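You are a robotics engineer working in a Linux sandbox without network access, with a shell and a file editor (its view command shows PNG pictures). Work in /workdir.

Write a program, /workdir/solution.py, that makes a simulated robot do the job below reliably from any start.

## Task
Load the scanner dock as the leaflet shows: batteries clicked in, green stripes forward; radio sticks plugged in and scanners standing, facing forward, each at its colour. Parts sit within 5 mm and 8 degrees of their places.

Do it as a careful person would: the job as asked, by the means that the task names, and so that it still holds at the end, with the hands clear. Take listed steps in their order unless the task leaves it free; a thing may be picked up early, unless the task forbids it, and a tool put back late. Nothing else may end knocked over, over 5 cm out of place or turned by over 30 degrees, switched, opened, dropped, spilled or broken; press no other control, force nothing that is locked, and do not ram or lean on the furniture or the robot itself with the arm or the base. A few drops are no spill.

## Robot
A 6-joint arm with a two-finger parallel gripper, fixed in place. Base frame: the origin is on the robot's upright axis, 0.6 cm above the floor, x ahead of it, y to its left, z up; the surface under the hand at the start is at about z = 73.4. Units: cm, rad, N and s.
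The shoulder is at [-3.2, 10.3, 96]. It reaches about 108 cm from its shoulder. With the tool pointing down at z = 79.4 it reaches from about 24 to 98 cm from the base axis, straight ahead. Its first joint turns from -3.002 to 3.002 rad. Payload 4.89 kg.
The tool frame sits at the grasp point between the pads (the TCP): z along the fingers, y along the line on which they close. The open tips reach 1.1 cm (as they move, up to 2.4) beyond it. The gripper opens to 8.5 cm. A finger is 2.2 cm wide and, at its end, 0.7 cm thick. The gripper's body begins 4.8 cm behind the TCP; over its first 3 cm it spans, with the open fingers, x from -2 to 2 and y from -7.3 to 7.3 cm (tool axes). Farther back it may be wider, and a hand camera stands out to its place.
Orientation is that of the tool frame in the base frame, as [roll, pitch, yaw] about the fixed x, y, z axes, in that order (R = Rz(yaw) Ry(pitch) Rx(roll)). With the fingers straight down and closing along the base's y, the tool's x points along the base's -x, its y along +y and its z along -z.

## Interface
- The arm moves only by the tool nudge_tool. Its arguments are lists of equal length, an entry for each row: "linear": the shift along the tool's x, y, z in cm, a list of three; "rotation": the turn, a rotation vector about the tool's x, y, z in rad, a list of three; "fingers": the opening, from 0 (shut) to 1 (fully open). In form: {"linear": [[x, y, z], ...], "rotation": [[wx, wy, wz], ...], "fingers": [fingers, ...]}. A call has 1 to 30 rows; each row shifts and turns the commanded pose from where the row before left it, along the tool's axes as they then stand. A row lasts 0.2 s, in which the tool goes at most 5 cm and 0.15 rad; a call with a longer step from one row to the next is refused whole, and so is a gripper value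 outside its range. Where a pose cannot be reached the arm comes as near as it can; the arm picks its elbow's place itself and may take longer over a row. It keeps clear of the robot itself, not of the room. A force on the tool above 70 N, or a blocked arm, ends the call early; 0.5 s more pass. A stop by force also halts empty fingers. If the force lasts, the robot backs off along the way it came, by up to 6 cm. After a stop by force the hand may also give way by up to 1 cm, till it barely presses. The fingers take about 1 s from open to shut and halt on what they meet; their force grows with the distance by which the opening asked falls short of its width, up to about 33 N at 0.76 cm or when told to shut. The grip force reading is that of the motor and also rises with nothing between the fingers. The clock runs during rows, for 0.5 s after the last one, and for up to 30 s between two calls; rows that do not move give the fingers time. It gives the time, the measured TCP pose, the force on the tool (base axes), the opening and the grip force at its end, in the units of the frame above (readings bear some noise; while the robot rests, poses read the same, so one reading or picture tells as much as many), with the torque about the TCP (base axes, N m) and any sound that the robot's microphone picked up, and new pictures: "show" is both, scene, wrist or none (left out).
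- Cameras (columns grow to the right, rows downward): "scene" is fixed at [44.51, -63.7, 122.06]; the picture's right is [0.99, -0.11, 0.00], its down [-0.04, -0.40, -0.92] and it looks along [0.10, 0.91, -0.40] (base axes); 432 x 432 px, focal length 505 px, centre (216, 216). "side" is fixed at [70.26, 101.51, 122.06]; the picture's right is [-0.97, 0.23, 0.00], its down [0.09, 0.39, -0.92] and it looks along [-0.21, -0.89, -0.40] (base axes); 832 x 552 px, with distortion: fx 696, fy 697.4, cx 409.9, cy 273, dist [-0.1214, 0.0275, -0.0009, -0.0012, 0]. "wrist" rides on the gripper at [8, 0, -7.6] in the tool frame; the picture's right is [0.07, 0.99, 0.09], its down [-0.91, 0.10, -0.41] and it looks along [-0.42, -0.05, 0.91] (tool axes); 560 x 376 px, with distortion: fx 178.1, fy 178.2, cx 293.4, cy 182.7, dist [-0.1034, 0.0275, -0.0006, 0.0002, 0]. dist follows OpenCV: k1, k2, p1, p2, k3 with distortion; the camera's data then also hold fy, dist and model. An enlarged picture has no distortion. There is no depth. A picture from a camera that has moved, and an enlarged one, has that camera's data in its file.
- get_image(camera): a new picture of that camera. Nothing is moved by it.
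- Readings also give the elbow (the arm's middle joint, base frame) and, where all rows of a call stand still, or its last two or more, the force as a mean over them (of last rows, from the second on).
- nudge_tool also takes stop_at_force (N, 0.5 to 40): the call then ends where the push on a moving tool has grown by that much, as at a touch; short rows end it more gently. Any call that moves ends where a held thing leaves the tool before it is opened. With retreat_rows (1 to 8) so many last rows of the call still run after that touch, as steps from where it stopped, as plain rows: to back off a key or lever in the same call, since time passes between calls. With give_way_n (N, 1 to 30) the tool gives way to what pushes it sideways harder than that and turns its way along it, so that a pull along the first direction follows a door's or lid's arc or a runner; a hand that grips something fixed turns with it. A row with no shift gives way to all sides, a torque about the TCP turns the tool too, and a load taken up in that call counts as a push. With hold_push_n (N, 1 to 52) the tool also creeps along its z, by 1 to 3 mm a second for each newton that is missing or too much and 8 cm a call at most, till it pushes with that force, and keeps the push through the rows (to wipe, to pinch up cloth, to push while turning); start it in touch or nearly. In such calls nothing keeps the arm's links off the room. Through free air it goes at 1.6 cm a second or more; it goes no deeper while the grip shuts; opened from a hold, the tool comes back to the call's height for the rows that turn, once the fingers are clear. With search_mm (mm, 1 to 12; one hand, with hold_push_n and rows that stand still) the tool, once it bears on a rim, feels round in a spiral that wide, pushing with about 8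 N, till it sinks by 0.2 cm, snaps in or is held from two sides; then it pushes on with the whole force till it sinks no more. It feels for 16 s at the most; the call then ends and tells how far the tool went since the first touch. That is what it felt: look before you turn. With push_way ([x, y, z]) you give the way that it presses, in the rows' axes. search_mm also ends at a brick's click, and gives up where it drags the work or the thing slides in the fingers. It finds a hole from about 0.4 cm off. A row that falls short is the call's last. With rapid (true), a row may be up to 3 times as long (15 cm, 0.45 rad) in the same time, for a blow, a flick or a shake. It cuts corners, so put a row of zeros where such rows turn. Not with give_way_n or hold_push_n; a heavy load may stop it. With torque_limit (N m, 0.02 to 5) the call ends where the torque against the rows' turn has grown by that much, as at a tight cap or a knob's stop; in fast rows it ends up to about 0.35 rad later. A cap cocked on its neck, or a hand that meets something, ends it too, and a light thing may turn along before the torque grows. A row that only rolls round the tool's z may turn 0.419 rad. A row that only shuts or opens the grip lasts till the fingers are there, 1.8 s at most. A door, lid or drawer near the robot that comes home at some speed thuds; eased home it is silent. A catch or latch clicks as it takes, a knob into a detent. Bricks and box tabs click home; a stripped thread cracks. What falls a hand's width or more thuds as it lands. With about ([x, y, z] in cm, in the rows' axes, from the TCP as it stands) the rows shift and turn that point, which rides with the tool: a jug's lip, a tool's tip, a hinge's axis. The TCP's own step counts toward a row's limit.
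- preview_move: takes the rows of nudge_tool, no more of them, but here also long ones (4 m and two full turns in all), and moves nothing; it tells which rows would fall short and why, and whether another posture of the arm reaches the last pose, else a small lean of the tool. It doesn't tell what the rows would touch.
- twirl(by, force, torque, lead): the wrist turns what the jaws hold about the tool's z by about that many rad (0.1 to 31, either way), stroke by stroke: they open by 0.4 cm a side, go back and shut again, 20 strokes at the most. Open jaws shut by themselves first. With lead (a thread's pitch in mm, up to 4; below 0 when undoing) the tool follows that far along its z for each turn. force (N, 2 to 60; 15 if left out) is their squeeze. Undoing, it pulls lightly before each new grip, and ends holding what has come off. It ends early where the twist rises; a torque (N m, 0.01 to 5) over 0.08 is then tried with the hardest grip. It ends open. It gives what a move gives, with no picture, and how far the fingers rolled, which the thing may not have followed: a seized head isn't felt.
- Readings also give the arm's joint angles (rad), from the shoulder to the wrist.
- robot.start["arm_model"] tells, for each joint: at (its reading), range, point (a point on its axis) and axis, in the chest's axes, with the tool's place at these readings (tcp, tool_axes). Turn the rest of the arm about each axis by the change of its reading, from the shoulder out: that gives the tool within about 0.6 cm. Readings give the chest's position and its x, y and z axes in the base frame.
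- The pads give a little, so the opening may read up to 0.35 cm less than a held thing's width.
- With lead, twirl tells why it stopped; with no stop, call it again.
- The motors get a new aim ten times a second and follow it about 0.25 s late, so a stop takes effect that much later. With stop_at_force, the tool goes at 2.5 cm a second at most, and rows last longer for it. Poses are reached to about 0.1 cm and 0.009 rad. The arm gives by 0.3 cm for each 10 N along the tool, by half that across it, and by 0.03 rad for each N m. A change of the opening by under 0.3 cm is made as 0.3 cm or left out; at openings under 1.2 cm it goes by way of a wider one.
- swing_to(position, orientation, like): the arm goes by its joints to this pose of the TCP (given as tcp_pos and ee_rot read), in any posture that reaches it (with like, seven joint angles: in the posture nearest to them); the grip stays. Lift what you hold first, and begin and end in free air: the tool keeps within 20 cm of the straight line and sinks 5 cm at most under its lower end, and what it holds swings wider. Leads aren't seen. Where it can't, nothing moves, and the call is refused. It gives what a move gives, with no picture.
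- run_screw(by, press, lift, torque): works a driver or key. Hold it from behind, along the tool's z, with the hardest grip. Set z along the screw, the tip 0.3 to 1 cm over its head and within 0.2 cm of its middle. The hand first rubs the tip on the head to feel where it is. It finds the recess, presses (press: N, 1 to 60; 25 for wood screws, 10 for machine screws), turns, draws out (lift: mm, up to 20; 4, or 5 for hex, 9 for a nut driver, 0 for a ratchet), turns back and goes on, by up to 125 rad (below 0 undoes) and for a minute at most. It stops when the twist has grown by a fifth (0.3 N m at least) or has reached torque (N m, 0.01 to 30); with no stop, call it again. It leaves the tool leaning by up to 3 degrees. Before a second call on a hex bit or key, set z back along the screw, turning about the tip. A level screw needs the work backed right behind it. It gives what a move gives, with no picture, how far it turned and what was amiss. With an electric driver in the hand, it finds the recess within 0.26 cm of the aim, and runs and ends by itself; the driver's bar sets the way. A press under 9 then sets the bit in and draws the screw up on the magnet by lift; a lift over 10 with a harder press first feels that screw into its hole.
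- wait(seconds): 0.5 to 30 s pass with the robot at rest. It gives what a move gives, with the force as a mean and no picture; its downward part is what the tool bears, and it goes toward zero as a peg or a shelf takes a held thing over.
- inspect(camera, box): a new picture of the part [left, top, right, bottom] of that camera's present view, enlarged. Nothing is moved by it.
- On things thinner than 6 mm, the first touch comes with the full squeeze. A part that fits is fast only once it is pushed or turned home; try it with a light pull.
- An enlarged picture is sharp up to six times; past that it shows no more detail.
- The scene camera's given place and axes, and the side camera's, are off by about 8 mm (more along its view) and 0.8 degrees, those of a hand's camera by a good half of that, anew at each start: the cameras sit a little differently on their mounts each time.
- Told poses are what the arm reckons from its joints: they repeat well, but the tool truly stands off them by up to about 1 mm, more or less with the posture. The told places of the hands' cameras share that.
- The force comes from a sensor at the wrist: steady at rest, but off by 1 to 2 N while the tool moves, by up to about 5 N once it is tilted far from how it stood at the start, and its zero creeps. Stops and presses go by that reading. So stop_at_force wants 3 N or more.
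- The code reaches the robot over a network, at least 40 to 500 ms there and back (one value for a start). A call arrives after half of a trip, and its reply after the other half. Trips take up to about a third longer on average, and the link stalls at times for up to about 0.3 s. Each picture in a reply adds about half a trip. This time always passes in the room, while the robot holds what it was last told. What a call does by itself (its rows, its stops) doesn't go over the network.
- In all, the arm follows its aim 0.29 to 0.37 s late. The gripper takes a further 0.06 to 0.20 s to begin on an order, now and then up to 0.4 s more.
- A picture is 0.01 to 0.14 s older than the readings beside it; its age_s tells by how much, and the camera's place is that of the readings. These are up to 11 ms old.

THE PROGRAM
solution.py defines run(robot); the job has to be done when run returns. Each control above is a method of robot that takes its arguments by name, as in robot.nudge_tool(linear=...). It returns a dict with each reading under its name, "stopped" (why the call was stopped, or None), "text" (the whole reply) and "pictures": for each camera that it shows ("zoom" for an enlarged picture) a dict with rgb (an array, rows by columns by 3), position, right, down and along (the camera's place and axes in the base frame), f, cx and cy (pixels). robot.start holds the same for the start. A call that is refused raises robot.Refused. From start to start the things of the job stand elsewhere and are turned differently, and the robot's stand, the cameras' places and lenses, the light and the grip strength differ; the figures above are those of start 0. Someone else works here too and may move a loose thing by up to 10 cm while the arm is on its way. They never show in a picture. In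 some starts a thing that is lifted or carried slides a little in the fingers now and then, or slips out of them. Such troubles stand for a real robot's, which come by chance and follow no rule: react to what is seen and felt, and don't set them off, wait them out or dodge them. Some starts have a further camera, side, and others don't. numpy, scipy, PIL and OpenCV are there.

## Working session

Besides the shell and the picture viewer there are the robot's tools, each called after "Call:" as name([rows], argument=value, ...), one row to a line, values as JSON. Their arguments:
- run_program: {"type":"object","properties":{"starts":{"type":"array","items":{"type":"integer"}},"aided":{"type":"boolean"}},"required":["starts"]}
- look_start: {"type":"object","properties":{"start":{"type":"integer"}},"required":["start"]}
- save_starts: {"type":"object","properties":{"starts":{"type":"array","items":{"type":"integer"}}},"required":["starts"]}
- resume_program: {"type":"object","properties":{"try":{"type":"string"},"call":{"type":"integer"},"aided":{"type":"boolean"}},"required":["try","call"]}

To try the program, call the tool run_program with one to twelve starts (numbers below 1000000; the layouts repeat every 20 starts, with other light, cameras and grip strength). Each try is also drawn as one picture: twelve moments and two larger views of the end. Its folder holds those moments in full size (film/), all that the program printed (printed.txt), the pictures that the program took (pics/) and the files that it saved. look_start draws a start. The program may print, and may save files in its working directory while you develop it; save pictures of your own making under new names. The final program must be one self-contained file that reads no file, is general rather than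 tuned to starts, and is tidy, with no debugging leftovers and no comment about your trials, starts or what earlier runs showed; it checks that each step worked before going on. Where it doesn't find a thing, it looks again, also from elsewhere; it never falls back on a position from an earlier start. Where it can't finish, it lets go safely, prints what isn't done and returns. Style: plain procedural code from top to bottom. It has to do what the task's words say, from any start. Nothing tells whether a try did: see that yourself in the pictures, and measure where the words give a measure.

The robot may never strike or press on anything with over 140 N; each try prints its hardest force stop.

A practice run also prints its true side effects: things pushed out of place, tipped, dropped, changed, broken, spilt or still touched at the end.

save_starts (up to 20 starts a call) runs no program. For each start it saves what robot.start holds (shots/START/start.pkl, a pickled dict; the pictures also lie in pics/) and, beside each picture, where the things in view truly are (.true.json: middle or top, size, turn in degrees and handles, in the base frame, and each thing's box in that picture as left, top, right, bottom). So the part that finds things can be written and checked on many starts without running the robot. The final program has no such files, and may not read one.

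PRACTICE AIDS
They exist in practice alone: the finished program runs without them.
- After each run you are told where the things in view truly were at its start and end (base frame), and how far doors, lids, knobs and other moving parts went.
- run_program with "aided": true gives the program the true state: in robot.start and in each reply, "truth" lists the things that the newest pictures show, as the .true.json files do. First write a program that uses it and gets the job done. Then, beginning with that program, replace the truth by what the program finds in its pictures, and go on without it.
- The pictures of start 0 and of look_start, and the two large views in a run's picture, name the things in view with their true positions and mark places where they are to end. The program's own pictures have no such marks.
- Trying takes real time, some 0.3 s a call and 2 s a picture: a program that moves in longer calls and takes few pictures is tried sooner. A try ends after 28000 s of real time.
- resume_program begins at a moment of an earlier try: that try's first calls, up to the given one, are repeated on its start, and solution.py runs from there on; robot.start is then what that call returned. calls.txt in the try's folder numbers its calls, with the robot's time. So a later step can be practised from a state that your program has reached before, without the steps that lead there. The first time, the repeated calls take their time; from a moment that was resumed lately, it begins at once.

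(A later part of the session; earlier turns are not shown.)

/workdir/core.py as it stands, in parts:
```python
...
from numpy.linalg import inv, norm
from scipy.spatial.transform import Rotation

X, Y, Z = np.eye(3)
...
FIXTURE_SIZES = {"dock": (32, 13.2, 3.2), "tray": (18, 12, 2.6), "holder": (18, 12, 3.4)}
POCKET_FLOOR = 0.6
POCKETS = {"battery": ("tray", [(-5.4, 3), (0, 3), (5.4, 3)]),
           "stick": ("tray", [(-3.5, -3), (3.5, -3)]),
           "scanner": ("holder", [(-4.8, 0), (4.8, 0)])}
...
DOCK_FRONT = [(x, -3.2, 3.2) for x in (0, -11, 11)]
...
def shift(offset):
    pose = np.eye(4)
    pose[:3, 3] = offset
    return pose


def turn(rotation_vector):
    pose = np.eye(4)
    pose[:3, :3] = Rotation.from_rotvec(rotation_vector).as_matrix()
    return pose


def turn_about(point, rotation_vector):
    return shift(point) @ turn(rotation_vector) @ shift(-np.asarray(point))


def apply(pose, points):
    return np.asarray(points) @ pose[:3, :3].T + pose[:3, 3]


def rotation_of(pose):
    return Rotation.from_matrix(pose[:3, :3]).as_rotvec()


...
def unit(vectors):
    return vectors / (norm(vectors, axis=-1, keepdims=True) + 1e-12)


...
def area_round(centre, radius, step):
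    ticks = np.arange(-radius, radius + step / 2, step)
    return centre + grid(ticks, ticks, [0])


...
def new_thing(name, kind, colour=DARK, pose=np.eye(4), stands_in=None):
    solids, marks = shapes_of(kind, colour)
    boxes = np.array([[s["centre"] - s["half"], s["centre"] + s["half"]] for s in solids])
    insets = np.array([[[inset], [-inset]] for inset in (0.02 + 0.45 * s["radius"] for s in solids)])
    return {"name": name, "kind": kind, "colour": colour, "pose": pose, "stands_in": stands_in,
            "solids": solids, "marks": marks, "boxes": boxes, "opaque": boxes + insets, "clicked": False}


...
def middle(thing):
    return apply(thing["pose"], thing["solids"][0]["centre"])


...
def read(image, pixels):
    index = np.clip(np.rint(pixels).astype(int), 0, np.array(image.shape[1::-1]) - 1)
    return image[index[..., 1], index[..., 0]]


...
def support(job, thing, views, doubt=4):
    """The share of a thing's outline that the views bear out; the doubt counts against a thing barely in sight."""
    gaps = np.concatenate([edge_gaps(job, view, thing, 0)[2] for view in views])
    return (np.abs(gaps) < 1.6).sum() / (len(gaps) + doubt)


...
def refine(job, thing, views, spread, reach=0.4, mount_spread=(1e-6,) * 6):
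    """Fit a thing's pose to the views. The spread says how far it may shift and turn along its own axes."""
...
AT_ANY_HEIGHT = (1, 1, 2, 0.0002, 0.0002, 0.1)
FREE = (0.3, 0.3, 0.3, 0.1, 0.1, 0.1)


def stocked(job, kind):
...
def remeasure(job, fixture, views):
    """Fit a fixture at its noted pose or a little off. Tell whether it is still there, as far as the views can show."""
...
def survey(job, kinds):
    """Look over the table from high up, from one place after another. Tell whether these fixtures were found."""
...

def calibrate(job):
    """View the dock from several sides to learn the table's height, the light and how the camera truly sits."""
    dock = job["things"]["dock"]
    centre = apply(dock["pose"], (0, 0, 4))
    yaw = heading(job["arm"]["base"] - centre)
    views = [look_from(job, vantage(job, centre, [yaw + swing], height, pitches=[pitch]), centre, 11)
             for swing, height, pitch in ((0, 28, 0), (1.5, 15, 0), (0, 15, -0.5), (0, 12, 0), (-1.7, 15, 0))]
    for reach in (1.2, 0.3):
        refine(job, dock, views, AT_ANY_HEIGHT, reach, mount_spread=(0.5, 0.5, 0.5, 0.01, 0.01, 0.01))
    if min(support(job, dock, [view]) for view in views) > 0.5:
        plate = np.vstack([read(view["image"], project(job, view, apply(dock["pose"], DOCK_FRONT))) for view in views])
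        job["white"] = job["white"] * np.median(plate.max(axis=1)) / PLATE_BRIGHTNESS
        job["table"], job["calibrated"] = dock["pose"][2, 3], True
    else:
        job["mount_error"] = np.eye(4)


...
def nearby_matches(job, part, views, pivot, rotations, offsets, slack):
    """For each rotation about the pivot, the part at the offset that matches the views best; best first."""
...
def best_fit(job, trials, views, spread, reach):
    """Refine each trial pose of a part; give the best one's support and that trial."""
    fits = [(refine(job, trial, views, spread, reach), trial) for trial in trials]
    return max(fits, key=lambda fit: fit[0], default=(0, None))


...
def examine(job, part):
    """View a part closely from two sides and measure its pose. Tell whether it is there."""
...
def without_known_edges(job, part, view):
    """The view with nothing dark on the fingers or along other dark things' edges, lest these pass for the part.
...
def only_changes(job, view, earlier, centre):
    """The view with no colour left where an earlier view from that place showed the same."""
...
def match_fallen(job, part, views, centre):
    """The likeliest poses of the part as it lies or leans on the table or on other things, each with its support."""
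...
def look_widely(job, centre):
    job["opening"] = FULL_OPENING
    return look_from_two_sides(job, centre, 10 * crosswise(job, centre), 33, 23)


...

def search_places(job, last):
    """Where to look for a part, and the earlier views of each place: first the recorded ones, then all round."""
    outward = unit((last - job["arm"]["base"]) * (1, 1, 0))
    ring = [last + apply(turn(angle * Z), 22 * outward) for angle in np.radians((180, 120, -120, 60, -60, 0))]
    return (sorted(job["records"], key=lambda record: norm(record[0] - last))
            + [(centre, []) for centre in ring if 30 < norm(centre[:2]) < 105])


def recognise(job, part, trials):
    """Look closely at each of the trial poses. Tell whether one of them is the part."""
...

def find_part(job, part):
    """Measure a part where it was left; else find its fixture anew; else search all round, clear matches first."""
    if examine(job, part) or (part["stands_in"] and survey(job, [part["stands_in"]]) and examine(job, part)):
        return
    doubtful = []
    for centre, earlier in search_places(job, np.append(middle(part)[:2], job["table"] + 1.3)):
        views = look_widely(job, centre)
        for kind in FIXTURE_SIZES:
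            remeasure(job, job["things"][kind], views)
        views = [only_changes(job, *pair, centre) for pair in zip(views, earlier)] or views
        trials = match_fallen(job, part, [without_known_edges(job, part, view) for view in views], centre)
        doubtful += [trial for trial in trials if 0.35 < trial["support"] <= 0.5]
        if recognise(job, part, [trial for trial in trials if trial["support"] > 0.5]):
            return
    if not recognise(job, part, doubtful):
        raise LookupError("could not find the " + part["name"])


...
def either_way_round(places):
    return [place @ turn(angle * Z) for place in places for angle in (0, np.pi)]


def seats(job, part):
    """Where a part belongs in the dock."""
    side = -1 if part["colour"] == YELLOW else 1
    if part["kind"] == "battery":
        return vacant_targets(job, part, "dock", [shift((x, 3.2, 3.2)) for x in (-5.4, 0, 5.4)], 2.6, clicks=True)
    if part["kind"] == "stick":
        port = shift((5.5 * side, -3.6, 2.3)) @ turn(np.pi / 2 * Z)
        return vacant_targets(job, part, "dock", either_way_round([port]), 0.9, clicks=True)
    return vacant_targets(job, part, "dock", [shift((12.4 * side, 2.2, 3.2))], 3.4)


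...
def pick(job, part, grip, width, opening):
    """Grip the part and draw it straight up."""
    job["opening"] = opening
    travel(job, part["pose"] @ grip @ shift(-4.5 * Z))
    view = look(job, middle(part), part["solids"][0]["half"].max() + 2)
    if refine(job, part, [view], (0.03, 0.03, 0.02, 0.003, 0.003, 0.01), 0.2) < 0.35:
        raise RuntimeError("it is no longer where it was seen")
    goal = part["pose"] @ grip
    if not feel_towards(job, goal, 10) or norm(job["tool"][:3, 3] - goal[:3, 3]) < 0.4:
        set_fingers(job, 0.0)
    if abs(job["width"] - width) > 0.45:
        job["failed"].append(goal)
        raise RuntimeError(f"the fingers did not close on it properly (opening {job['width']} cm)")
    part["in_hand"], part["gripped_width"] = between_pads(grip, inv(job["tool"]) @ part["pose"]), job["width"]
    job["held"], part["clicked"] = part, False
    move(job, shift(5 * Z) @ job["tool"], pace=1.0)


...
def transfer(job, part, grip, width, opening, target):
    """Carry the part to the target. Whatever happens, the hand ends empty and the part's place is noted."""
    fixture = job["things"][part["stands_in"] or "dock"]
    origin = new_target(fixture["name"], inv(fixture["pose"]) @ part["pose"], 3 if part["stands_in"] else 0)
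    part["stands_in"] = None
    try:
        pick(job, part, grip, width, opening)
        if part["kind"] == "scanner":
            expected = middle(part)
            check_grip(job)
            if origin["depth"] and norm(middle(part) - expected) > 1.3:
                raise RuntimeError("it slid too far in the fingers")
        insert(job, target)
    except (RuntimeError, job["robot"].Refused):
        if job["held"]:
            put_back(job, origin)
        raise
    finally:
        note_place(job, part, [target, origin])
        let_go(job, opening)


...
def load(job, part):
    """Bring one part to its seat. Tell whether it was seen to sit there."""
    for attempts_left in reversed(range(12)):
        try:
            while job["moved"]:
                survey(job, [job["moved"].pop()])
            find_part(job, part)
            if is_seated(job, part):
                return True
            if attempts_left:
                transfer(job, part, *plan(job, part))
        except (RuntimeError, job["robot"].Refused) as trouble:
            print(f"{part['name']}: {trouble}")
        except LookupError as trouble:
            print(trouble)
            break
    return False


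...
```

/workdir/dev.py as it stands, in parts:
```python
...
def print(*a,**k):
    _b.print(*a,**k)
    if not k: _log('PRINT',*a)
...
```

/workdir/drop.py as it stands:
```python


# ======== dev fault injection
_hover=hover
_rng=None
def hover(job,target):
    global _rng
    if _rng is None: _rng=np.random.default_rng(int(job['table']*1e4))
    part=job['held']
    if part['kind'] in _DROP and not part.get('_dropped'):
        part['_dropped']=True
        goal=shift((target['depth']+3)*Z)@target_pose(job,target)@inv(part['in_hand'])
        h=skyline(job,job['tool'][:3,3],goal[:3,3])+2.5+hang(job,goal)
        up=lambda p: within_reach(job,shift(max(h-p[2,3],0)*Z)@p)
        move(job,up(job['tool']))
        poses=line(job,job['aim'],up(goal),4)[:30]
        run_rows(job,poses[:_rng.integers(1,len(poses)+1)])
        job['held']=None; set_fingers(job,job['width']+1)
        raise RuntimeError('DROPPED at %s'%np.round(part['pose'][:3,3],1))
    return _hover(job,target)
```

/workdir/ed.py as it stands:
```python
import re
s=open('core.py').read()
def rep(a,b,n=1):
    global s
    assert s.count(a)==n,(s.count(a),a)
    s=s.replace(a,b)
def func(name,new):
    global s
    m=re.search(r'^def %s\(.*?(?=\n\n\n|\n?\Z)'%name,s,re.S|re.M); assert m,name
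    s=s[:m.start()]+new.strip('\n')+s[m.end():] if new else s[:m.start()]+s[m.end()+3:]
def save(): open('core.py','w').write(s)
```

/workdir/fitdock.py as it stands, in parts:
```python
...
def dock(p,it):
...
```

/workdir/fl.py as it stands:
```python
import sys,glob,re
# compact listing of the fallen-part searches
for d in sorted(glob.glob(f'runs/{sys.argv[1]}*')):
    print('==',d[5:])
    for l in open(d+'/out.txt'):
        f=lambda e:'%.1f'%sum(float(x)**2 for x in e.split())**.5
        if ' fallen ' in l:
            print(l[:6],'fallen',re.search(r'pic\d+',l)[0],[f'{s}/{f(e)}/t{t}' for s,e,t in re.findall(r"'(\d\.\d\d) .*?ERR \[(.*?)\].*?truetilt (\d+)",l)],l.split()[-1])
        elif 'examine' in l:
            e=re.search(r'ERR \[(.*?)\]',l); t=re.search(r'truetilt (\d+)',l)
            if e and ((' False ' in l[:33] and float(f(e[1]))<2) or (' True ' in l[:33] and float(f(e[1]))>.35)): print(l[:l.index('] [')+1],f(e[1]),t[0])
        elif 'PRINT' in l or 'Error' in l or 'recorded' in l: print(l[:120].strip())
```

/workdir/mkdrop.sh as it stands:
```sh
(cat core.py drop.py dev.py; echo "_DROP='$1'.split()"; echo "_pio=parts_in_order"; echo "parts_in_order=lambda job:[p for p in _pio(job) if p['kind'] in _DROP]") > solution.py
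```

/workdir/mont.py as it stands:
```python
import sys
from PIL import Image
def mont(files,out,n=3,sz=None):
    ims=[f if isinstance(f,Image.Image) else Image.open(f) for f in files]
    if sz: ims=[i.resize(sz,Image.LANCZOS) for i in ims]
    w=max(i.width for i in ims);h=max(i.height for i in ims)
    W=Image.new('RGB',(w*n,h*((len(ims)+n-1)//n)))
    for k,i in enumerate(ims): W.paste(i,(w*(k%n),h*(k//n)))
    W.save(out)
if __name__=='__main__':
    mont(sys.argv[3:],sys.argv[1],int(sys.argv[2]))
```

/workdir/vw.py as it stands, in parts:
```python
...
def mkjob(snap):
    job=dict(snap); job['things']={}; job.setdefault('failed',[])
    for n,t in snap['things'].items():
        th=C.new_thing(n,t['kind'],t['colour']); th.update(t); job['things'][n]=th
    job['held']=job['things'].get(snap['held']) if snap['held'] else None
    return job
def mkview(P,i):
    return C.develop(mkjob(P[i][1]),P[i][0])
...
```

```bash
cd /workdir && python - <<'EOF'
import pickle
S=pickle.load(open('fs3.pkl','rb')); R=pickle.load(open('c15.pkl','rb'))
for kind in ('battery','stick','scanner'):
    rs=[r for r in R if kind in S[r[0]][2]]
    print(kind,len(rs))
    for j,n in ((1,'level'),(2,'askew')):
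        ok=[r for r in rs if r[j][1]>=.3 and r[j][2]]
        print(' ',n,'good',[ '%.2f'%x for x in sorted(r[j][0] for r in ok if r[j][3]<.5)[:14]])
        print(' ',n,'bad ',['%.2f/%.1f'%x for x in sorted((r[j][0],r[j][3]) for r in ok if r[j][3]>=.5)[::-1][:22]])
    print('  rej',[(S[r[0]][0],S[r[0]][1],'%.2f %.2f'%r[2][:2],r[2][2]) for r in rs if r[2][3]<.5 and not(r[2][1]>=.3 and r[2][2])])
    print('  weak',[('%s:%d'%S[r[0]][:2],'%.2f/%.1f %.2f/%.1f'%(r[1][0],r[1][3],r[2][0],r[2][3])) for r in rs if min(r[1][3],r[2][3])<.5 and max(r[1][0],r[2][0])<.75])
EOF
```

```text
battery 172
  level good ['0.56', '0.57', '0.60', '0.63', '0.63', '0.64', '0.66', '0.66', '0.66', '0.67', '0.68', '0.69', '0.70', '0.70']
  level bad  ['0.95/5.8', '0.72/4.9', '0.67/7.1', '0.65/31.2', '0.61/29.6', '0.61/11.1', '0.59/34.3', '0.59/2.7', '0.59/29.7', '0.57/13.1', '0.57/12.7', '0.56/31.3', '0.54/2.7', '0.53/2.7', '0.49/29.7', '0.45/2.5', '0.45/34.0', '0.45/29.9', '0.44/20.2', '0.44/18.9', '0.42/17.1', '0.41/19.4']
  askew good ['0.57', '0.59', '0.64', '0.66', '0.66', '0.66', '0.66', '0.67', '0.68', '0.70', '0.72', '0.72', '0.72', '0.72']
  askew bad  ['0.95/5.8', '0.80/7.7', '0.76/7.1', '0.72/4.9', '0.70/31.2', '0.68/6.2', '0.66/19.9', '0.66/1.5', '0.66/34.3', '0.64/3.4', '0.63/17.5', '0.62/13.1', '0.60/11.1', '0.59/2.7', '0.58/34.3', '0.57/31.3', '0.57/29.6', '0.57/21.2', '0.57/17.9', '0.57/15.2', '0.57/12.7', '0.57/2.6']
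  rej []
  weak [('024_start12:20', '0.64/0.1 0.66/0.1'), ('024_start12:24', '0.68/0.2 0.67/0.2'), ('024_start12:54', '0.38/0.4 0.59/0.1'), ('024_start12:68', '0.70/0.1 0.72/0.1'), ('024_start12:76', '0.63/0.0 0.66/0.0'), ('024_start13:32', '0.63/0.2 0.64/0.2'), ('024_start13:36', '0.66/0.1 0.66/0.1'), ('024_start13:55', '0.57/0.1 0.57/0.1'), ('024_start13:99', '0.72/0.2 0.72/0.1'), ('024_start13:103', '0.60/0.1 0.66/1.5'), ('024_start16:25', '0.74/0.1 0.73/0.1'), ('024_start16:44', '0.69/0.1 0.72/0.1'), ('032_start82:139', '0.67/0.1 0.68/0.1'), ('032_start90:75', '0.70/0.1 0.70/0.1'), ('032_start90:79', '0.66/0.1 0.66/0.1'), ('032_start90:83', '0.66/0.1 0.72/0.1'), ('033_start102:106', '0.38/0.7 0.74/0.1')]
stick 56
  level good ['0.63', '0.64', '0.69', '0.69', '0.70', '0.70', '0.74', '0.76', '0.78', '0.79', '0.80', '0.80', '0.82', '0.82']
  level bad  ['0.87/0.5', '0.87/0.5', '0.86/0.5', '0.84/0.5', '0.83/0.5', '0.77/0.5', '0.73/0.5', '0.71/0.5', '0.70/0.5', '0.67/0.6', '0.66/0.5', '0.39/3.1']
  askew good ['0.65', '0.68', '0.69', '0.70', '0.71', '0.72', '0.73', '0.75', '0.76', '0.77', '0.79', '0.80', '0.80', '0.81']
  askew bad  ['0.87/0.5', '0.87/0.5', '0.86/0.5', '0.84/0.5', '0.83/0.5', '0.77/0.5', '0.75/0.5', '0.68/0.6', '0.65/0.5', '0.45/1.2']
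  rej []
  weak [('024_start11:92', '0.70/0.5 0.71/0.5'), ('024_start12:121', '0.64/0.4 0.65/0.4'), ('024_start12:130', '0.63/0.4 0.68/0.4'), ('024_start12:134', '0.70/0.4 0.70/0.4'), ('024_start13:118', '0.71/0.5 0.72/0.4'), ('024_start13:128', '0.70/0.4 0.73/0.4'), ('032_start84:214', '0.69/0.5 0.69/0.5')]
scanner 59
  level good ['0.43', '0.65', '0.73', '0.77', '0.81', '0.82', '0.84', '0.84', '0.85', '0.86', '0.88', '0.89', '0.93']
  level bad  ['0.48/11.0', '0.36/2.3', '0.34/90.2', '0.34/45.5', '0.34/1.8', '0.33/91.4']
  askew good ['0.75', '0.77', '0.81', '0.82', '0.83', '0.83', '0.84', '0.84', '0.85', '0.85', '0.86', '0.86', '0.88', '0.88']
  askew bad  ['0.48/11.0', '0.46/90.5', '0.42/49.5', '0.40/90.1', '0.39/89.3', '0.38/39.9', '0.34/103.5']
  rej []
  weak [('026_start19:38', '0.65/0.2 0.75/0.1')]
```

```bash
cd /workdir && grep -h -A3 "plan pitch.*width 4.9" runs/0[123]*/out.txt | grep -E "picked|PRINT" | cut -c8-110 | head -20; echo; grep -h -B1 -A3 "plan pitch.*width 6.6" runs/0[123]*/out.txt | grep -E "picked|PRINT" | cut -c8-110 | head -20
```

```text
PRINT blue stick: the fingers did not close on it properly
PRINT blue stick: it is no longer where it was seen
PRINT yellow stick: the fingers did not close on it properly
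   picked pic158 sup[0.76] 4.89 [ 0.   -2.45  1.91] [ 0.  57.3]
   picked pic230 sup[0.83] 4.9 [0.04 2.45 1.53] [ -0.  -57.3]
PRINT yellow stick: the fingers did not close on it properly (opening 7.39 cm)
PRINT yellow stick: the fingers did not close on it properly (opening 7.37 cm)
PRINT yellow stick: the fingers did not close on it properly (opening 7.37 cm)
PRINT yellow stick: the fingers did not close on it properly (opening 7.37 cm)
PRINT yellow stick: the fingers did not close on it properly (opening 4.08 cm)
PRINT yellow stick: the fingers did not close on it properly (opening 3.96 cm)
PRINT yellow stick: the fingers did not close on it properly (opening 7.32 cm)
PRINT yellow stick: the fingers did not close on it properly (opening 7.32 cm)
PRINT yellow stick: the fingers did not close on it properly (opening 7.37 cm)
PRINT blue stick: the fingers did not close on it properly (opening 4.03 cm)
PRINT blue stick: the fingers did not close on it properly (opening 4.03 cm)
PRINT blue stick: the fingers did not close on it properly (opening 4.0 cm)
PRINT blue stick: the fingers did not close on it properly (opening 4.03 cm)
   picked pic226 sup[0.88] 4.85 [-0.06 -2.45  2.24] [-0.  57.3]

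   picked pic21 sup[0.93] 6.59 [-0.03  3.3   1.94] [  0.  -57.3]
   picked pic41 sup[0.83] 6.59 [ 0.03 -3.3   1.23] [-0.  57.3]
PRINT battery 2: the fingers did not close on it properly (opening 0.0 cm)
   picked pic126 sup[0.96] 6.59 [0.06 3.3  1.24] [  0.  -57.3]
```

```bash
cd /workdir && cat > e16.py <<'EOF'
from ed import *
func('search_places','')
func('find_part','''
def search(job, part, places):
    """Look for a part round these centres, given with their earlier views, clear matches first. Tell whether found."""
    doubtful = []
    for centre, earlier in places:
        views = look_widely(job, centre)
        for kind in FIXTURE_SIZES:
            remeasure(job, job["things"][kind], views)
        views = [only_changes(job, *pair, centre) for pair in zip(views, earlier)] or views
        trials = match_fallen(job, part, [without_known_edges(job, part, view) for view in views], centre)
        doubtful += [trial for trial in trials if 0.3 < trial["support"] <= 0.5]
        if recognise(job, part, [trial for trial in trials if trial["support"] > 0.5]):
            return True
    return recognise(job, part, sorted(doubtful, key=lambda trial: -trial["support"])[:8])


def find_part(job, part):
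    """Measure a part where it was left; else find its fixture anew; else search round the fixtures, then farther."""
    if not part["lost"]:
        if examine(job, part) or (part["stands_in"] and survey(job, [part["stands_in"]]) and examine(job, part)):
            return
    last = np.append(middle(part)[:2], job["table"] + 1.3)
    outward = unit((last - job["arm"]["base"]) * (1, 1, 0))
    ring = [last + apply(turn(angle * Z), 22 * outward) for angle in np.radians((180, 120, -120, 60, -60, 0))]
    if not (search(job, part, sorted(job["records"], key=lambda record: norm(record[0] - last)))
            or search(job, part, [(centre, []) for centre in ring if 30 < norm(centre[:2]) < 105])):
        raise LookupError("could not find the " + part["name"])
''')
rep('''"opaque": boxes + insets, "clicked": False}''','''"opaque": boxes + insets,
            "clicked": False, "lost": False}''')
rep('''    part["stands_in"] = None
    try:''','''    part["stands_in"], part["lost"] = None, False
    try:''')
rep('''            print(f"{part['name']}: {trouble}")
''','''            print(f"{part['name']}: {trouble}")
            part["lost"] = not part["stands_in"]
''')
rep('''    if abs(job["width"] - width) > 0.45:
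''','''    pad_missed_plug = part["kind"] == "stick" and width > 4 and job["width"] < width - PLUG_LENGTH / 2
    if pad_missed_plug:
        grip, width = shift(PLUG_LENGTH / 2 * Z) @ grip, width - PLUG_LENGTH
    if abs(job["width"] - width) > 0.45:
''')
rep('''POCKET_FLOOR = 0.6
''','''POCKET_FLOOR = 0.6
PLUG_LENGTH = 0.9
''')
rep('''either_way_round([port]), 0.9, clicks=True)''','''either_way_round([port]), PLUG_LENGTH, clicks=True)''')
save()
EOF
python e16.py; sh mkdrop.sh "battery stick"; python -c "import solution"; awk 'length>120' core.py
```

```text
(no output)
```

Call:
run_program(starts=[101,105,108,111,113,117], aided=true)

```text
start 101: the program ran to its end; ended at 1235 s after 591 calls; force stops 0; side effects: none; picture: runs/034_start101/film.png
truly, at the start (base frame, cm): scanner dock middle [59.8, -32.7, 77.5], turned 143.0 degrees; yellow stocktake scanner middle [85.7, -13.1, 82.7], turned -126.0 degrees; blue stocktake scanner middle [80.0, -20.8, 82.7], turned -126.0 degrees; scanner battery middle [46.3, -54.8, 78.1], turned 20.0 degrees; scanner battery middle [41.2, -56.7, 78.1], turned -160.0 degrees; scanner battery middle [36.1, -58.5, 78.1], turned 20.0 degrees; yellow radio stick middle [35.8, -52.2, 77.2], turned 22.0 degrees; blue radio stick middle [42.4, -49.8, 77.2], turned 20.0 degrees
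truly, at the end (base frame, cm): scanner dock middle [59.8, -32.7, 77.5], turned 143.0 degrees; yellow stocktake scanner middle [85.7, -13.1, 82.7], turned -126.0 degrees; blue stocktake scanner middle [80.0, -20.8, 82.7], turned -126.0 degrees; scanner battery middle [53.5, -32.1, 80.7], turned 143.0 degrees; scanner battery middle [57.9, -35.3, 80.7], turned 144.0 degrees; scanner battery middle [62.2, -38.5, 80.7], turned 143.0 degrees; yellow radio stick middle [59.6, -37.4, 81.5], turned 48.0 degrees; blue radio stick middle [57.5, -26.6, 78.9], turned 53.0 degrees; battery holder middle [40.0, -53.6, 75.5], turned -161.0 degrees; scanner dock leaflet middle [80.4, -53.5, 87.5], turned -145.0 degrees; scanner holder middle [84.5, -18.1, 75.9], turned -126.0 degrees
battery 3: DROPPED at [ 62.1 -38.5  83.8]
battery 2: DROPPED at [ 43.2 -53.9  86.6]
battery 1: DROPPED at [ 52.2 -36.1  86.5]
yellow stick: DROPPED at [ 59.6 -37.5  86.7]
found no way to bring the yellow stick to its seat
blue stick: DROPPED at [ 43.9 -47.3  86.6]
Not done: yellow stick

start 105: the program ran to its end; ended at 89 s after 57 calls; force stops 0; side effects: none; picture: runs/034_start105/film.png
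truly, at the start (base frame, cm): scanner dock middle [60.1, 35.7, 78.0], turned -97.0 degrees; yellow stocktake scanner middle [60.1, 68.8, 83.3], turned -89.0 degrees; blue stocktake scanner middle [60.3, 59.2, 83.3], turned -89.0 degrees; scanner battery middle [64.4, 13.3, 78.6], turned 95.0 degrees; scanner battery middle [64.9, 7.9, 78.6], turned -82.0 degrees; scanner battery middle [65.4, 2.5, 78.6], turned 95.0 degrees; yellow radio stick middle [59.2, 3.8, 77.8], turned 100.0 degrees; blue radio stick middle [58.6, 10.8, 77.8], turned 95.0 degrees
truly, at the end (base frame, cm): scanner dock middle [60.1, 35.7, 78.0], turned -97.0 degrees; yellow stocktake scanner middle [60.1, 68.8, 83.3], turned -89.0 degrees; blue stocktake scanner middle [60.3, 59.2, 83.3], turned -89.0 degrees; scanner battery middle [64.4, 13.3, 78.6], turned 95.0 degrees; scanner battery middle [64.9, 7.9, 78.6], turned -82.0 degrees; scanner battery middle [65.4, 2.5, 78.6], turned 95.0 degrees; yellow radio stick middle [59.2, 3.8, 77.8], turned 100.0 degrees; blue radio stick middle [58.6, 10.8, 77.8], turned 95.0 degrees; scanner dock leaflet middle [83.3, 43.2, 88.0], turned -88.0 degrees; battery holder middle [61.9, 7.6, 76.0], turned -85.0 degrees; scanner holder middle [62.2, 64.0, 76.4], turned -89.0 degrees
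the views of the dock do not agree. Not done: nothing is loaded.

start 108: the program ran to its end; ended at 1248 s after 551 calls; force stops 0; side effects: none; picture: runs/034_start108/film.png
truly, at the start (base frame, cm): scanner dock middle [72.7, -33.3, 77.9], turned -126.0 degrees; yellow stocktake scanner middle [93.1, -1.9, 83.1], turned -129.0 degrees; blue stocktake scanner middle [87.1, -9.4, 83.1], turned -129.0 degrees; scanner battery middle [58.7, -54.2, 78.5], turned 37.0 degrees; scanner battery middle [54.4, -57.5, 78.5], turned -143.0 degrees; scanner battery middle [50.1, -60.7, 78.5], turned 36.0 degrees; yellow radio stick middle [53.6, -50.6, 77.6], turned 32.0 degrees; blue radio stick middle [48.0, -54.8, 77.6], turned -147.0 degrees; battery holder middle [52.6, -55.1, 75.9], turned -143.0 degrees
truly, at the end (base frame, cm): scanner dock middle [72.7, -33.3, 77.9], turned -126.0 degrees; yellow stocktake scanner middle [93.1, -1.9, 83.1], turned -129.0 degrees; blue stocktake scanner middle [87.1, -9.4, 83.1], turned -129.0 degrees; scanner battery middle [75.3, -35.2, 81.1], turned -126.0 degrees; scanner battery middle [72.1, -39.5, 81.1], turned -126.0 degrees; scanner battery middle [78.5, -30.8, 81.1], turned -126.0 degrees; yellow radio stick middle [73.1, -26.7, 79.3], turned 144.0 degrees; blue radio stick middle [66.5, -35.6, 79.3], turned -36.0 degrees; scanner dock leaflet middle [89.0, -50.4, 87.9], turned -131.0 degrees; battery holder middle [52.4, -55.0, 75.9], turned -143.0 degrees
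battery 3: DROPPED at [ 56.3 -54.   84.3]
battery 2: DROPPED at [ 61.9 -49.8  86.9]
battery 1: DROPPED at [ 64.1 -48.   86.9]
blue stick: DROPPED at [ 51.3 -51.1  86.9]
yellow stick: DROPPED at [ 66.4 -34.5  86.9]
yellow stick: it is no longer where it was seen
All parts are seated in the dock.

start 111: the program ran to its end; ended at 1119 s after 480 calls; force stops 0; side effects: none; picture: runs/034_start111/film.png
truly, at the start (base frame, cm): scanner dock middle [65.2, -43.6, 77.6], turned -123.0 degrees; yellow stocktake scanner middle [88.9, -21.0, 82.9], turned -138.0 degrees; blue stocktake scanner middle [81.7, -27.3, 82.9], turned -138.0 degrees; scanner battery middle [46.0, -60.7, 78.2], turned 54.0 degrees; scanner battery middle [42.8, -65.0, 78.2], turned 56.0 degrees; scanner battery middle [39.6, -69.4, 78.2], turned 54.0 degrees; yellow radio stick middle [35.9, -64.3, 77.4], turned 54.0 degrees; blue radio stick middle [40.0, -58.6, 77.4], turned 54.0 degrees; battery holder middle [40.4, -63.2, 75.6], turned -126.0 degrees
truly, at the end (base frame, cm): scanner dock middle [65.2, -43.6, 77.6], turned -123.0 degrees; yellow stocktake scanner middle [88.9, -21.0, 82.9], turned -138.0 degrees; blue stocktake scanner middle [81.7, -27.3, 82.9], turned -138.0 degrees; scanner battery middle [70.8, -40.8, 80.8], turned -123.0 degrees; scanner battery middle [64.9, -49.8, 80.8], turned -123.0 degrees; scanner battery middle [67.9, -45.3, 80.8], turned -123.0 degrees; yellow radio stick middle [65.2, -37.0, 79.1], turned 147.0 degrees; blue radio stick middle [59.2, -46.2, 79.1], turned 147.0 degrees; scanner dock leaflet middle [76.6, -63.6, 87.6], turned -137.0 degrees; battery holder middle [40.3, -63.2, 75.6], turned -127.0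 degrees; scanner holder middle [86.7, -25.7, 76.0], turned -138.0 degrees
battery 1: DROPPED at [ 55.9 -52.7  84. ]
battery 2: DROPPED at [ 66.  -47.   86.7]
battery 3: DROPPED at [ 59.9 -52.   86.5]
blue stick: DROPPED at [ 53.3 -50.   86.6]
yellow stick: DROPPED at [ 47.2 -53.8  86.6]
All parts are seated in the dock.

start 113: the program ran to its end; ended at 1310 s after 570 calls; force stops 0; side effects: none; picture: runs/034_start113/film.png
truly, at the start (base frame, cm): scanner dock middle [69.5, -19.3, 77.7], turned -134.0 degrees; yellow stocktake scanner middle [88.5, 8.4, 82.9], turned -114.0 degrees; blue stocktake scanner middle [84.7, -0.3, 82.9], turned -114.0 degrees; scanner battery middle [55.0, -41.4, 78.3], turned 49.0 degrees; scanner battery middle [51.5, -45.5, 78.3], turned -131.0 degrees; scanner battery middle [47.9, -49.5, 78.3], turned 49.0 degrees; yellow radio stick middle [44.6, -44.1, 77.4], turned -135.0 degrees; blue radio stick middle [49.3, -38.9, 77.4], turned 49.0 degrees; battery holder middle [49.2, -43.5, 75.7], turned -131.0 degrees
truly, at the end (base frame, cm): scanner dock middle [69.5, -19.3, 77.7], turned -134.0 degrees; yellow stocktake scanner middle [88.5, 8.4, 82.9], turned -114.0 degrees; blue stocktake scanner middle [84.7, -0.3, 82.9], turned -114.0 degrees; scanner battery middle [75.5, -17.6, 80.9], turned -134.0 degrees; scanner battery middle [71.7, -21.6, 80.9], turned -134.0 degrees; scanner battery middle [68.0, -25.4, 80.9], turned -135.0 degrees; yellow radio stick middle [70.7, -12.8, 79.1], turned -45.0 degrees; blue radio stick middle [63.1, -20.7, 79.1], turned 136.0 degrees; scanner dock leaflet middle [92.3, -31.6, 87.6], turned -126.0 degrees; battery holder middle [49.2, -43.4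, 75.7], turned -132.0 degrees; scanner holder middle [88.5, 3.2, 76.1], turned -114.0 degrees
battery 1: DROPPED at [ 60.  -35.5  84. ]
battery 2: DROPPED at [ 55.9 -39.8  86.7]
battery 3: DROPPED at [ 57.8 -37.5  86.8]
blue stick: DROPPED at [ 58.4 -26.7  86.9]
yellow stick: DROPPED at [ 68.5 -15.2  86.6]
All parts are seated in the dock.

start 117: the program ran to its end; ended at 2300 s after 827 calls; force stops 0; side effects: none; picture: runs/034_start117/film.png
truly, at the start (base frame, cm): scanner dock middle [66.5, -44.3, 78.2], turned -134.0 degrees; yellow stocktake scanner middle [90.2, -15.3, 83.4], turned -134.0 degrees; blue stocktake scanner middle [83.4, -22.2, 83.4], turned -134.0 degrees; scanner battery middle [50.3, -60.9, 78.8], turned 31.0 degrees; scanner battery middle [45.6, -63.7, 78.8], turned -149.0 degrees; scanner battery middle [41.0, -66.5, 78.8], turned 31.0 degrees; yellow radio stick middle [45.5, -56.7, 77.9], turned -149.0 degrees; blue radio stick middle [39.5, -60.3, 77.9], turned -153.0 degrees; duster middle [-0.2, -75.8, 76.9], its own corners [[-2.7, -76.3, 75.1], [1.0, -87.7, 75.1], [10.6, -65.2, 75.4], [-10.9, -64.5, 75.4]], 37% lying open; battery holder middle [44.1, -61.1, 76.2], turned -149.0 degrees
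truly, at the end (base frame, cm): scanner dock middle [66.5, -44.3, 78.2], turned -134.0 degrees; yellow stocktake scanner middle [90.2, -15.3, 83.4], turned -134.0 degrees; blue stocktake scanner middle [83.4, -22.2, 83.4], turned -134.0 degrees; scanner battery middle [65.1, -50.5, 81.4], turned -134.0 degrees; scanner battery middle [67.7, -71.4, 76.1], turned -72.0 degrees; scanner battery middle [72.5, -42.7, 81.4], turned -133.0 degrees; yellow radio stick middle [67.7, -37.9, 79.6], turned -43.0 degrees; blue radio stick middle [60.1, -45.8, 79.6], turned -44.0 degrees; battery holder middle [44.0, -61.1, 76.2], turned -149.0 degrees; scanner dock leaflet middle [89.2, -60.8, 88.1], turned -136.0 degrees; scanner holder middle [88.3, -20.2, 76.6], turned -134.0 degrees
battery 2: it slipped out of the fingers
battery 2: DROPPED at [ 52.2 -59.2  84.5]
battery 2: it is no longer where it was seen
battery 2: it is no longer where it was seen
battery 2: it is no longer where it was seen
battery 2: it is no longer where it was seen
could not find the battery 2
battery 3: DROPPED at [ 44.7 -63.8  84.5]
battery 1: DROPPED at [ 54.6 -57.7  87.2]
blue stick: DROPPED at [ 54.7 -49.7  87.1]
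yellow stick: DROPPED at [ 48.5 -54.1  87.2]
Not done: battery 2
```

```bash
cd /workdir && cut -c1-220 runs/034_start105/out.txt; python vw.py 034_start105 1:7 2:7 3:7 4:7 5:7 6:7 >/dev/null; python vw.py 034_start105 1:6 2:6 3:6 4:6 5:6 6:6; grep -h "calib " runs/0[23]*/out.txt | awk '{print $3}' | sort | uniq -c; grep -H "calib False" runs/0[23]*/out.txt | cut -c1-150
```

```text
   3.8 find dock False [0.23] pic0 sup[] 
  13.9 find dock True [0.75, 0.76] pic2 sup[0.92, 0.9] [59.12 34.96 78.35] yaw -97.7 tilt 0.0 ERR [-0.98 -0.74  0.35] yaw -0.7 truetilt 0
  32.6 calib False pic7 sup[0.64, 0.64] [0. 0. 0.] [0. 0. 0.] [59.35 35.05 77.77] yaw -99.3 tilt 0.0 ERR [-0.75 -0.65 -0.23] yaw -2.3 truetilt 0
  41.5 find dock True [0.68, 0.78] pic9 sup[0.87, 0.91] [59.1  34.99 78.35] yaw -97.7 tilt 0.0 ERR [-1.   -0.71  0.35] yaw -0.7 truetilt 0
  60.9 calib False pic14 sup[0.65, 0.65] [0. 0. 0.] [0. 0. 0.] [59.32 35.04 77.51] yaw -99.0 tilt 0.0 ERR [-0.78 -0.66 -0.49] yaw -2.0 truetilt 0
  70.7 find dock True [0.68, 0.77] pic16 sup[0.86, 0.91] [59.09 35.   78.34] yaw -97.7 tilt 0.0 ERR [-1.01 -0.7   0.34] yaw -0.7 truetilt 0
  88.5 calib False pic21 sup[0.65, 0.73] [0. 0. 0.] [0. 0. 0.] [59.64 35.32 77.76] yaw -98.7 tilt 0.0 ERR [-0.46 -0.38 -0.24] yaw -1.7 truetilt 0
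  88.5 PRINT the views of the dock do not agree. Not done: nothing is loaded.
  88.5 cpu 12.431855048000001
      4 False
     60 True
runs/034_start101/out.txt:  68.4 calib False pic13 sup[0.53, 0.53] [0. 0. 0.] [0. 0. 0.] [ 58.54 -31.87  79.  ] yaw 143.2 tilt 0.0 ERR [-1.26  0.83  1
runs/034_start105/out.txt:  32.6 calib False pic7 sup[0.64, 0.64] [0. 0. 0.] [0. 0. 0.] [59.35 35.05 77.77] yaw -99.3 tilt 0.0 ERR [-0.75 -0.65 -0.23]
runs/034_start105/out.txt:  60.9 calib False pic14 sup[0.65, 0.65] [0. 0. 0.] [0. 0. 0.] [59.32 35.04 77.51] yaw -99.0 tilt 0.0 ERR [-0.78 -0.66 -0.49
runs/034_start105/out.txt:  88.5 calib False pic21 sup[0.65, 0.73] [0. 0. 0.] [0. 0. 0.] [59.64 35.32 77.76] yaw -98.7 tilt 0.0 ERR [-0.46 -0.38 -0.24
```

View /workdir/v.png

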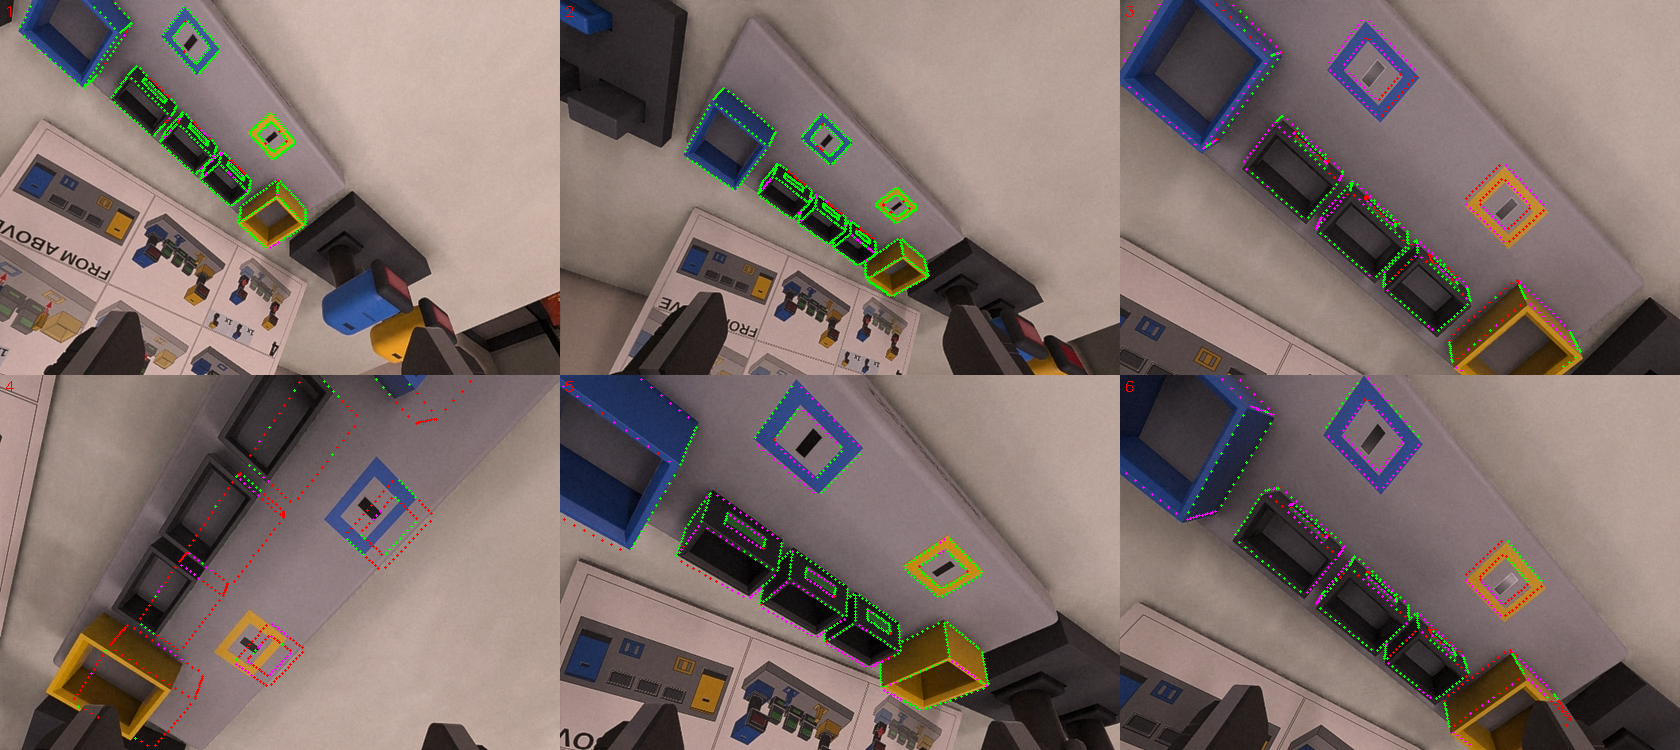

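```bash
cd /workdir && cp core.py core_034.py && cat > e17.py <<'EOF'
from ed import *
rep('''from scipy.spatial.transform import Rotation
''','''from scipy.optimize import least_squares
from scipy.spatial.transform import Rotation
''')
rep('''FREE = (0.3, 0.3, 0.3, 0.1, 0.1, 0.1)
''','''FREE = (0.3, 0.3, 0.3, 0.1, 0.1, 0.1)
MOUNT_SPREAD = (0.6, 0.6, 0.6, 0.01, 0.01, 0.01)
''')
rep('''def calibrate(job):''','''def disagreement(mount_error, sightings):
    """How far apart the sightings of the same points lie if the camera is off by that shift and turn."""
    error = shift(mount_error[:3]) @ turn(mount_error[3:])
    places = np.array([apply(camera @ error, points) for camera, points in sightings])
    return np.append(places - places.mean(axis=0), 0.05 * mount_error / MOUNT_SPREAD)


def align_roughly(job, dock, views):
    """Find the dock in each view by itself, and set the camera's error and the dock so that these agree."""
    sightings = []
    for view in views:
        near = nearby_matches(job, dock, [view], 0 * Z, np.outer((-0.04, 0, 0.04), Z), area_round(0 * Z, 4, 0.25), 0.3)
        _, trial = best_fit(job, near, [view], AT_ANY_HEIGHT, 0.8)
        sightings.append((view["camera"], apply(inv(view["camera"]) @ trial["pose"], DOCK_FRONT)))
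    error = least_squares(disagreement, np.zeros(6), args=[sightings], loss="soft_l1", f_scale=0.3).x
    job["mount_error"] = shift(error[:3]) @ turn(error[3:])
    front = np.median([apply(camera @ job["mount_error"], points[0]) for camera, points in sightings], axis=0)
    dock["pose"] = shift(front - apply(dock["pose"], DOCK_FRONT[0])) @ dock["pose"]


def calibrate(job):''')
rep('''    for reach in (1.2, 0.3):
        refine(job, dock, views, AT_ANY_HEIGHT, reach, mount_spread=(0.5, 0.5, 0.5, 0.01, 0.01, 0.01))
''','''    align_roughly(job, dock, views)
    for reach in (0.8, 0.3):
        refine(job, dock, views, AT_ANY_HEIGHT, reach, MOUNT_SPREAD)
''')
save()
EOF
python e17.py; cat > chk16.py <<'EOF'
# calibration offline, with extra mount error
from vw import *
import glob,re,os
from multiprocessing import Pool
cv2.setNumThreads(1)
S=pickle.load(open('cal.pkl','rb')) if os.path.exists('cal.pkl') else []
done={s[0] for s in S}
for f in sorted(glob.glob('runs/*/out.txt')):
    run=f.split('/')[1]
    if run<'026' or run in done: continue
    m=re.search(r'calib \w+ pic(\d+)',open(f).read())
    if not m: continue
    P=load(run); i=int(m[1]); t=[t for t in P[i][2] if t['name']=='scanner dock']
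    if t: S.append((run,[p[:2] for p in P[i-4:i+1]],t[0]))
pickle.dump(S,open('cal.pkl','wb'))
K=float(sys.argv[1])
def one(k):
    run,P,t=S[k]; job=mkjob(P[0][1]); V=[mkview(P,i) for i in range(5)]; dock=job['things']['dock']
    rng=np.random.default_rng(k); E=C.shift(rng.normal(size=3)*.45*K)@C.turn(rng.normal(size=3)*.007*K)
    D=V[0]['camera']@E@C.inv(V[0]['camera']); m=C.middle(dock)
    dock['pose']=C.shift(C.apply(D,m)-m)@C.turn_about(m,C.rotation_of(D)*C.Z)@dock['pose']
    for v in V: v['camera']=v['camera']@E
    it=iter(V); C.look_from=lambda *a:next(it)
    al=C.align_roughly; e0=[]
    def a2(*a): al(*a); e0.append(np.linalg.norm(C.apply(dock['pose'],(0,0,3.3))-t['centre']))
    C.align_roughly=a2; C.calibrate(job); C.align_roughly=al
    return run,job['calibrated'],e0[0],np.linalg.norm(C.apply(dock['pose'],(0,0,3.3))-t['centre']),min(C.support(job,dock,[v]) for v in V),np.round(job['mount_error'][:3,3],2),np.round(np.degrees(C.rotation_of(job['mount_error'])),2)
if __name__=='__main__':
    with Pool(2) as p: R=p.map(one,range(len(S)),1)
    for r in R:
        if not r[1] or r[2]>.5 or r[3]>.2 or r[4]<.7: print(r[0],r[1],'%.2f %.2f %.2f'%r[2:5],*r[5:])
    print(len(R),'rough',np.percentile([r[2] for r in R],(50,90,100)).round(2),'final',np.percentile([r[3] for r in R],(50,90,100)).round(2),'sd',np.std([r[5] for r in R],axis=0).round(2),np.std([r[6] for r in R],axis=0).round(2),'max',np.abs([r[5] for r in R]).max(axis=0))
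EOF
export OMP_NUM_THREADS=1 OPENBLAS_NUM_THREADS=1; time python chk16.py 0; python chk16.py 1.5
```

```text
034_start105 True 0.11 0.20 0.88 [0.08 0.77 1.02] [ 0.11  0.05 -0.46]
034_start113 True 0.18 0.21 0.92 [0.12 0.28 0.34] [-0.46 -0.07 -0.18]
51 rough [0.08 0.15 0.18] final [0.08 0.13 0.21] sd [0.28 0.27 0.57] [0.25 0.32 0.32] max [0.65 0.77 1.29]
034_start105 True 0.22 0.20 0.88 [ 0.43 -0.04  1.19] [-0.33  0.76  0.4 ]
034_start113 True 0.20 0.21 0.92 [-0.27 -0.65  0.17] [ 0.45 -0.14 -0.25]
51 rough [0.12 0.18 0.22] final [0.08 0.13 0.21] sd [0.7  0.76 0.97] [0.63 0.77 0.67] max [1.58 2.59 2.81]
real	1m16.474s
user	2m14.895s
sys	0m5.150s
```

```bash
cd /workdir && python fl.py 034_start117 | head -24; python fl.py 034_start101 | tail -8;  python fl.py 034_start108 | tail -5; grep -n -m3 -A4 "DROPPED at \[ 52.2" runs/034_start117/out.txt | cut -c1-200
```

```text
== 034_start117
84.4 recorded pic18 sup[]
107.7 PRINT battery 2: it slipped out of the fingers
138.1 PRINT battery 2: DROPPED at [ 52.2 -59.2  84.5]
 143.3 fallen pic26 ['0.59/0.2/t88', '0.59/0.8/t88', '0.59/1.6/t88'] 46
221.8 PRINT battery 2: it is no longer where it was seen
 230.1 fallen pic31 ['0.61/0.6/t87', '0.57/0.5/t87', '0.57/0.7/t87'] 108
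 269.6 examine battery 2 False True pic33 sup[0.41, '..', 0.66] 0.6 truetilt 87
328.6 PRINT battery 2: it is no longer where it was seen
 336.9 fallen pic38 ['0.52/3.7/t87', '0.47/2.0/t87', '0.47/3.2/t87'] 174
 384.3 fallen pic42 ['0.57/21.7/t87', '0.54/23.3/t87', '0.53/24.0/t87'] 225
 475.7 fallen pic50 ['0.30/39.4/t87', '0.25/39.6/t87', '0.22/39.2/t87'] 248
 526.5 fallen pic56 ['0.64/1.6/t87', '0.59/2.9/t87', '0.59/3.1/t87'] 391
 563.0 examine battery 2 False True pic58 sup[0.16, '..', 0.47] 1.6 truetilt 87
 614.5 fallen pic64 ['0.58/23.3/t87', '0.57/11.7/t87', '0.55/23.8/t87'] 524
 702.6 fallen pic72 ['0.61/3.6/t87', '0.58/0.7/t87', '0.57/3.2/t87'] 639
 759.8 examine battery 2 True False pic76 sup[0.53, '..', 0.49] 0.7 truetilt 87
799.4 PRINT battery 2: it is no longer where it was seen
 805.6 fallen pic79 ['0.49/2.7/t87', '0.46/4.0/t87', '0.46/2.7/t87'] 701
 833.7 fallen pic81 ['0.59/24.1/t87', '0.56/23.4/t87', '0.55/21.6/t87'] 741
 922.7 fallen pic89 ['0.20/40.2/t87', '0.19/40.3/t87', '0.19/39.9/t87'] 762
 969.5 fallen pic97 ['0.58/2.3/t87', '0.53/1.6/t87', '0.53/2.2/t87'] 891
1007.5 examine battery 2 True False pic99 sup[0.28, '..', 0.62] 2.8 truetilt 87
1051.0 PRINT battery 2: it is no longer where it was seen
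723.4 PRINT battery 1: DROPPED at [ 52.2 -36.1  86.5]
 727.0 fallen pic79 ['0.69/0.1/t90', '0.55/1.2/t90', '0.50/1.7/t90'] 238
927.2 PRINT yellow stick: DROPPED at [ 59.6 -37.5  86.7]
 933.0 fallen pic96 ['0.69/0.2/t0', '0.61/5.8/t0', '0.59/6.0/t0'] 308
970.5 PRINT found no way to bring the yellow stick to its seat
1001.2 PRINT blue stick: DROPPED at [ 43.9 -47.3  86.6]
1040.3 fallen pic109 ['0.77/0.2/t90', '0.56/0.6/t90', '0.55/1.2/t90'] 330
1234.6 PRINT Not done: yellow stick
961.0 PRINT yellow stick: DROPPED at [ 66.4 -34.5  86.9]
 966.0 fallen pic97 ['0.67/1.1/t90', '0.56/0.5/t90', '0.53/1.2/t90'] 342
1064.4 PRINT yellow stick: it is no longer where it was seen
1072.8 fallen pic106 ['0.68/0.2/t90', '0.66/1.1/t90', '0.57/0.5/t90'] 382
1247.5 PRINT All parts are seated in the dock.
16: 138.1 PRINT battery 2: DROPPED at [ 52.2 -59.2  84.5]
17- 143.3 fallen [44.12, -61.15, 76.1] 0.68 pic26 sup[0.83, '..', 0.87] ['0.59 [ 65.29 -66.52  75.97] yaw 170.4 tilt 87.9 ERR [ 0.09  0.08 -0.13] yaw -179.6 truetilt 88', '0.59 [ 64.68 -66.39  76.61] 
18- 176.9 examine battery 2 True True pic28 sup[0.67, '..', 0.66] [ 65.24 -66.57  75.98] yaw -9.6 tilt 88.3 ERR [ 0.04  0.03 -0.12] yaw 0.4 truetilt 88 seat 19.60 2.430
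19- 176.9    plan pitch -60 width 3.6 open 6.0 dock [ 0.  -3.2  3.2] [[11.8, -2.3, 0.3, 5.7], [38.7, -0.0, 0.1, 0.0]]
20- 221.8 PRINT battery 2: it is no longer where it was seen
```

```bash
cd /workdir && python vw.py 034_start117 26:-1 28:29 29:29 31:-1; cp v.png v1.png; python vw.py 034_start101 97:99 98:99; python - <<'EOF'
from PIL import Image
a,b=Image.open('/workdir/v1.png'),Image.open('/workdir/v.png'); c=Image.new('RGB',(a.width,a.height+b.height)); c.paste(a,(0,0)); c.paste(b,(0,a.height)); c.save('/workdir/v.png')
EOF
```

```text
(no output)
```

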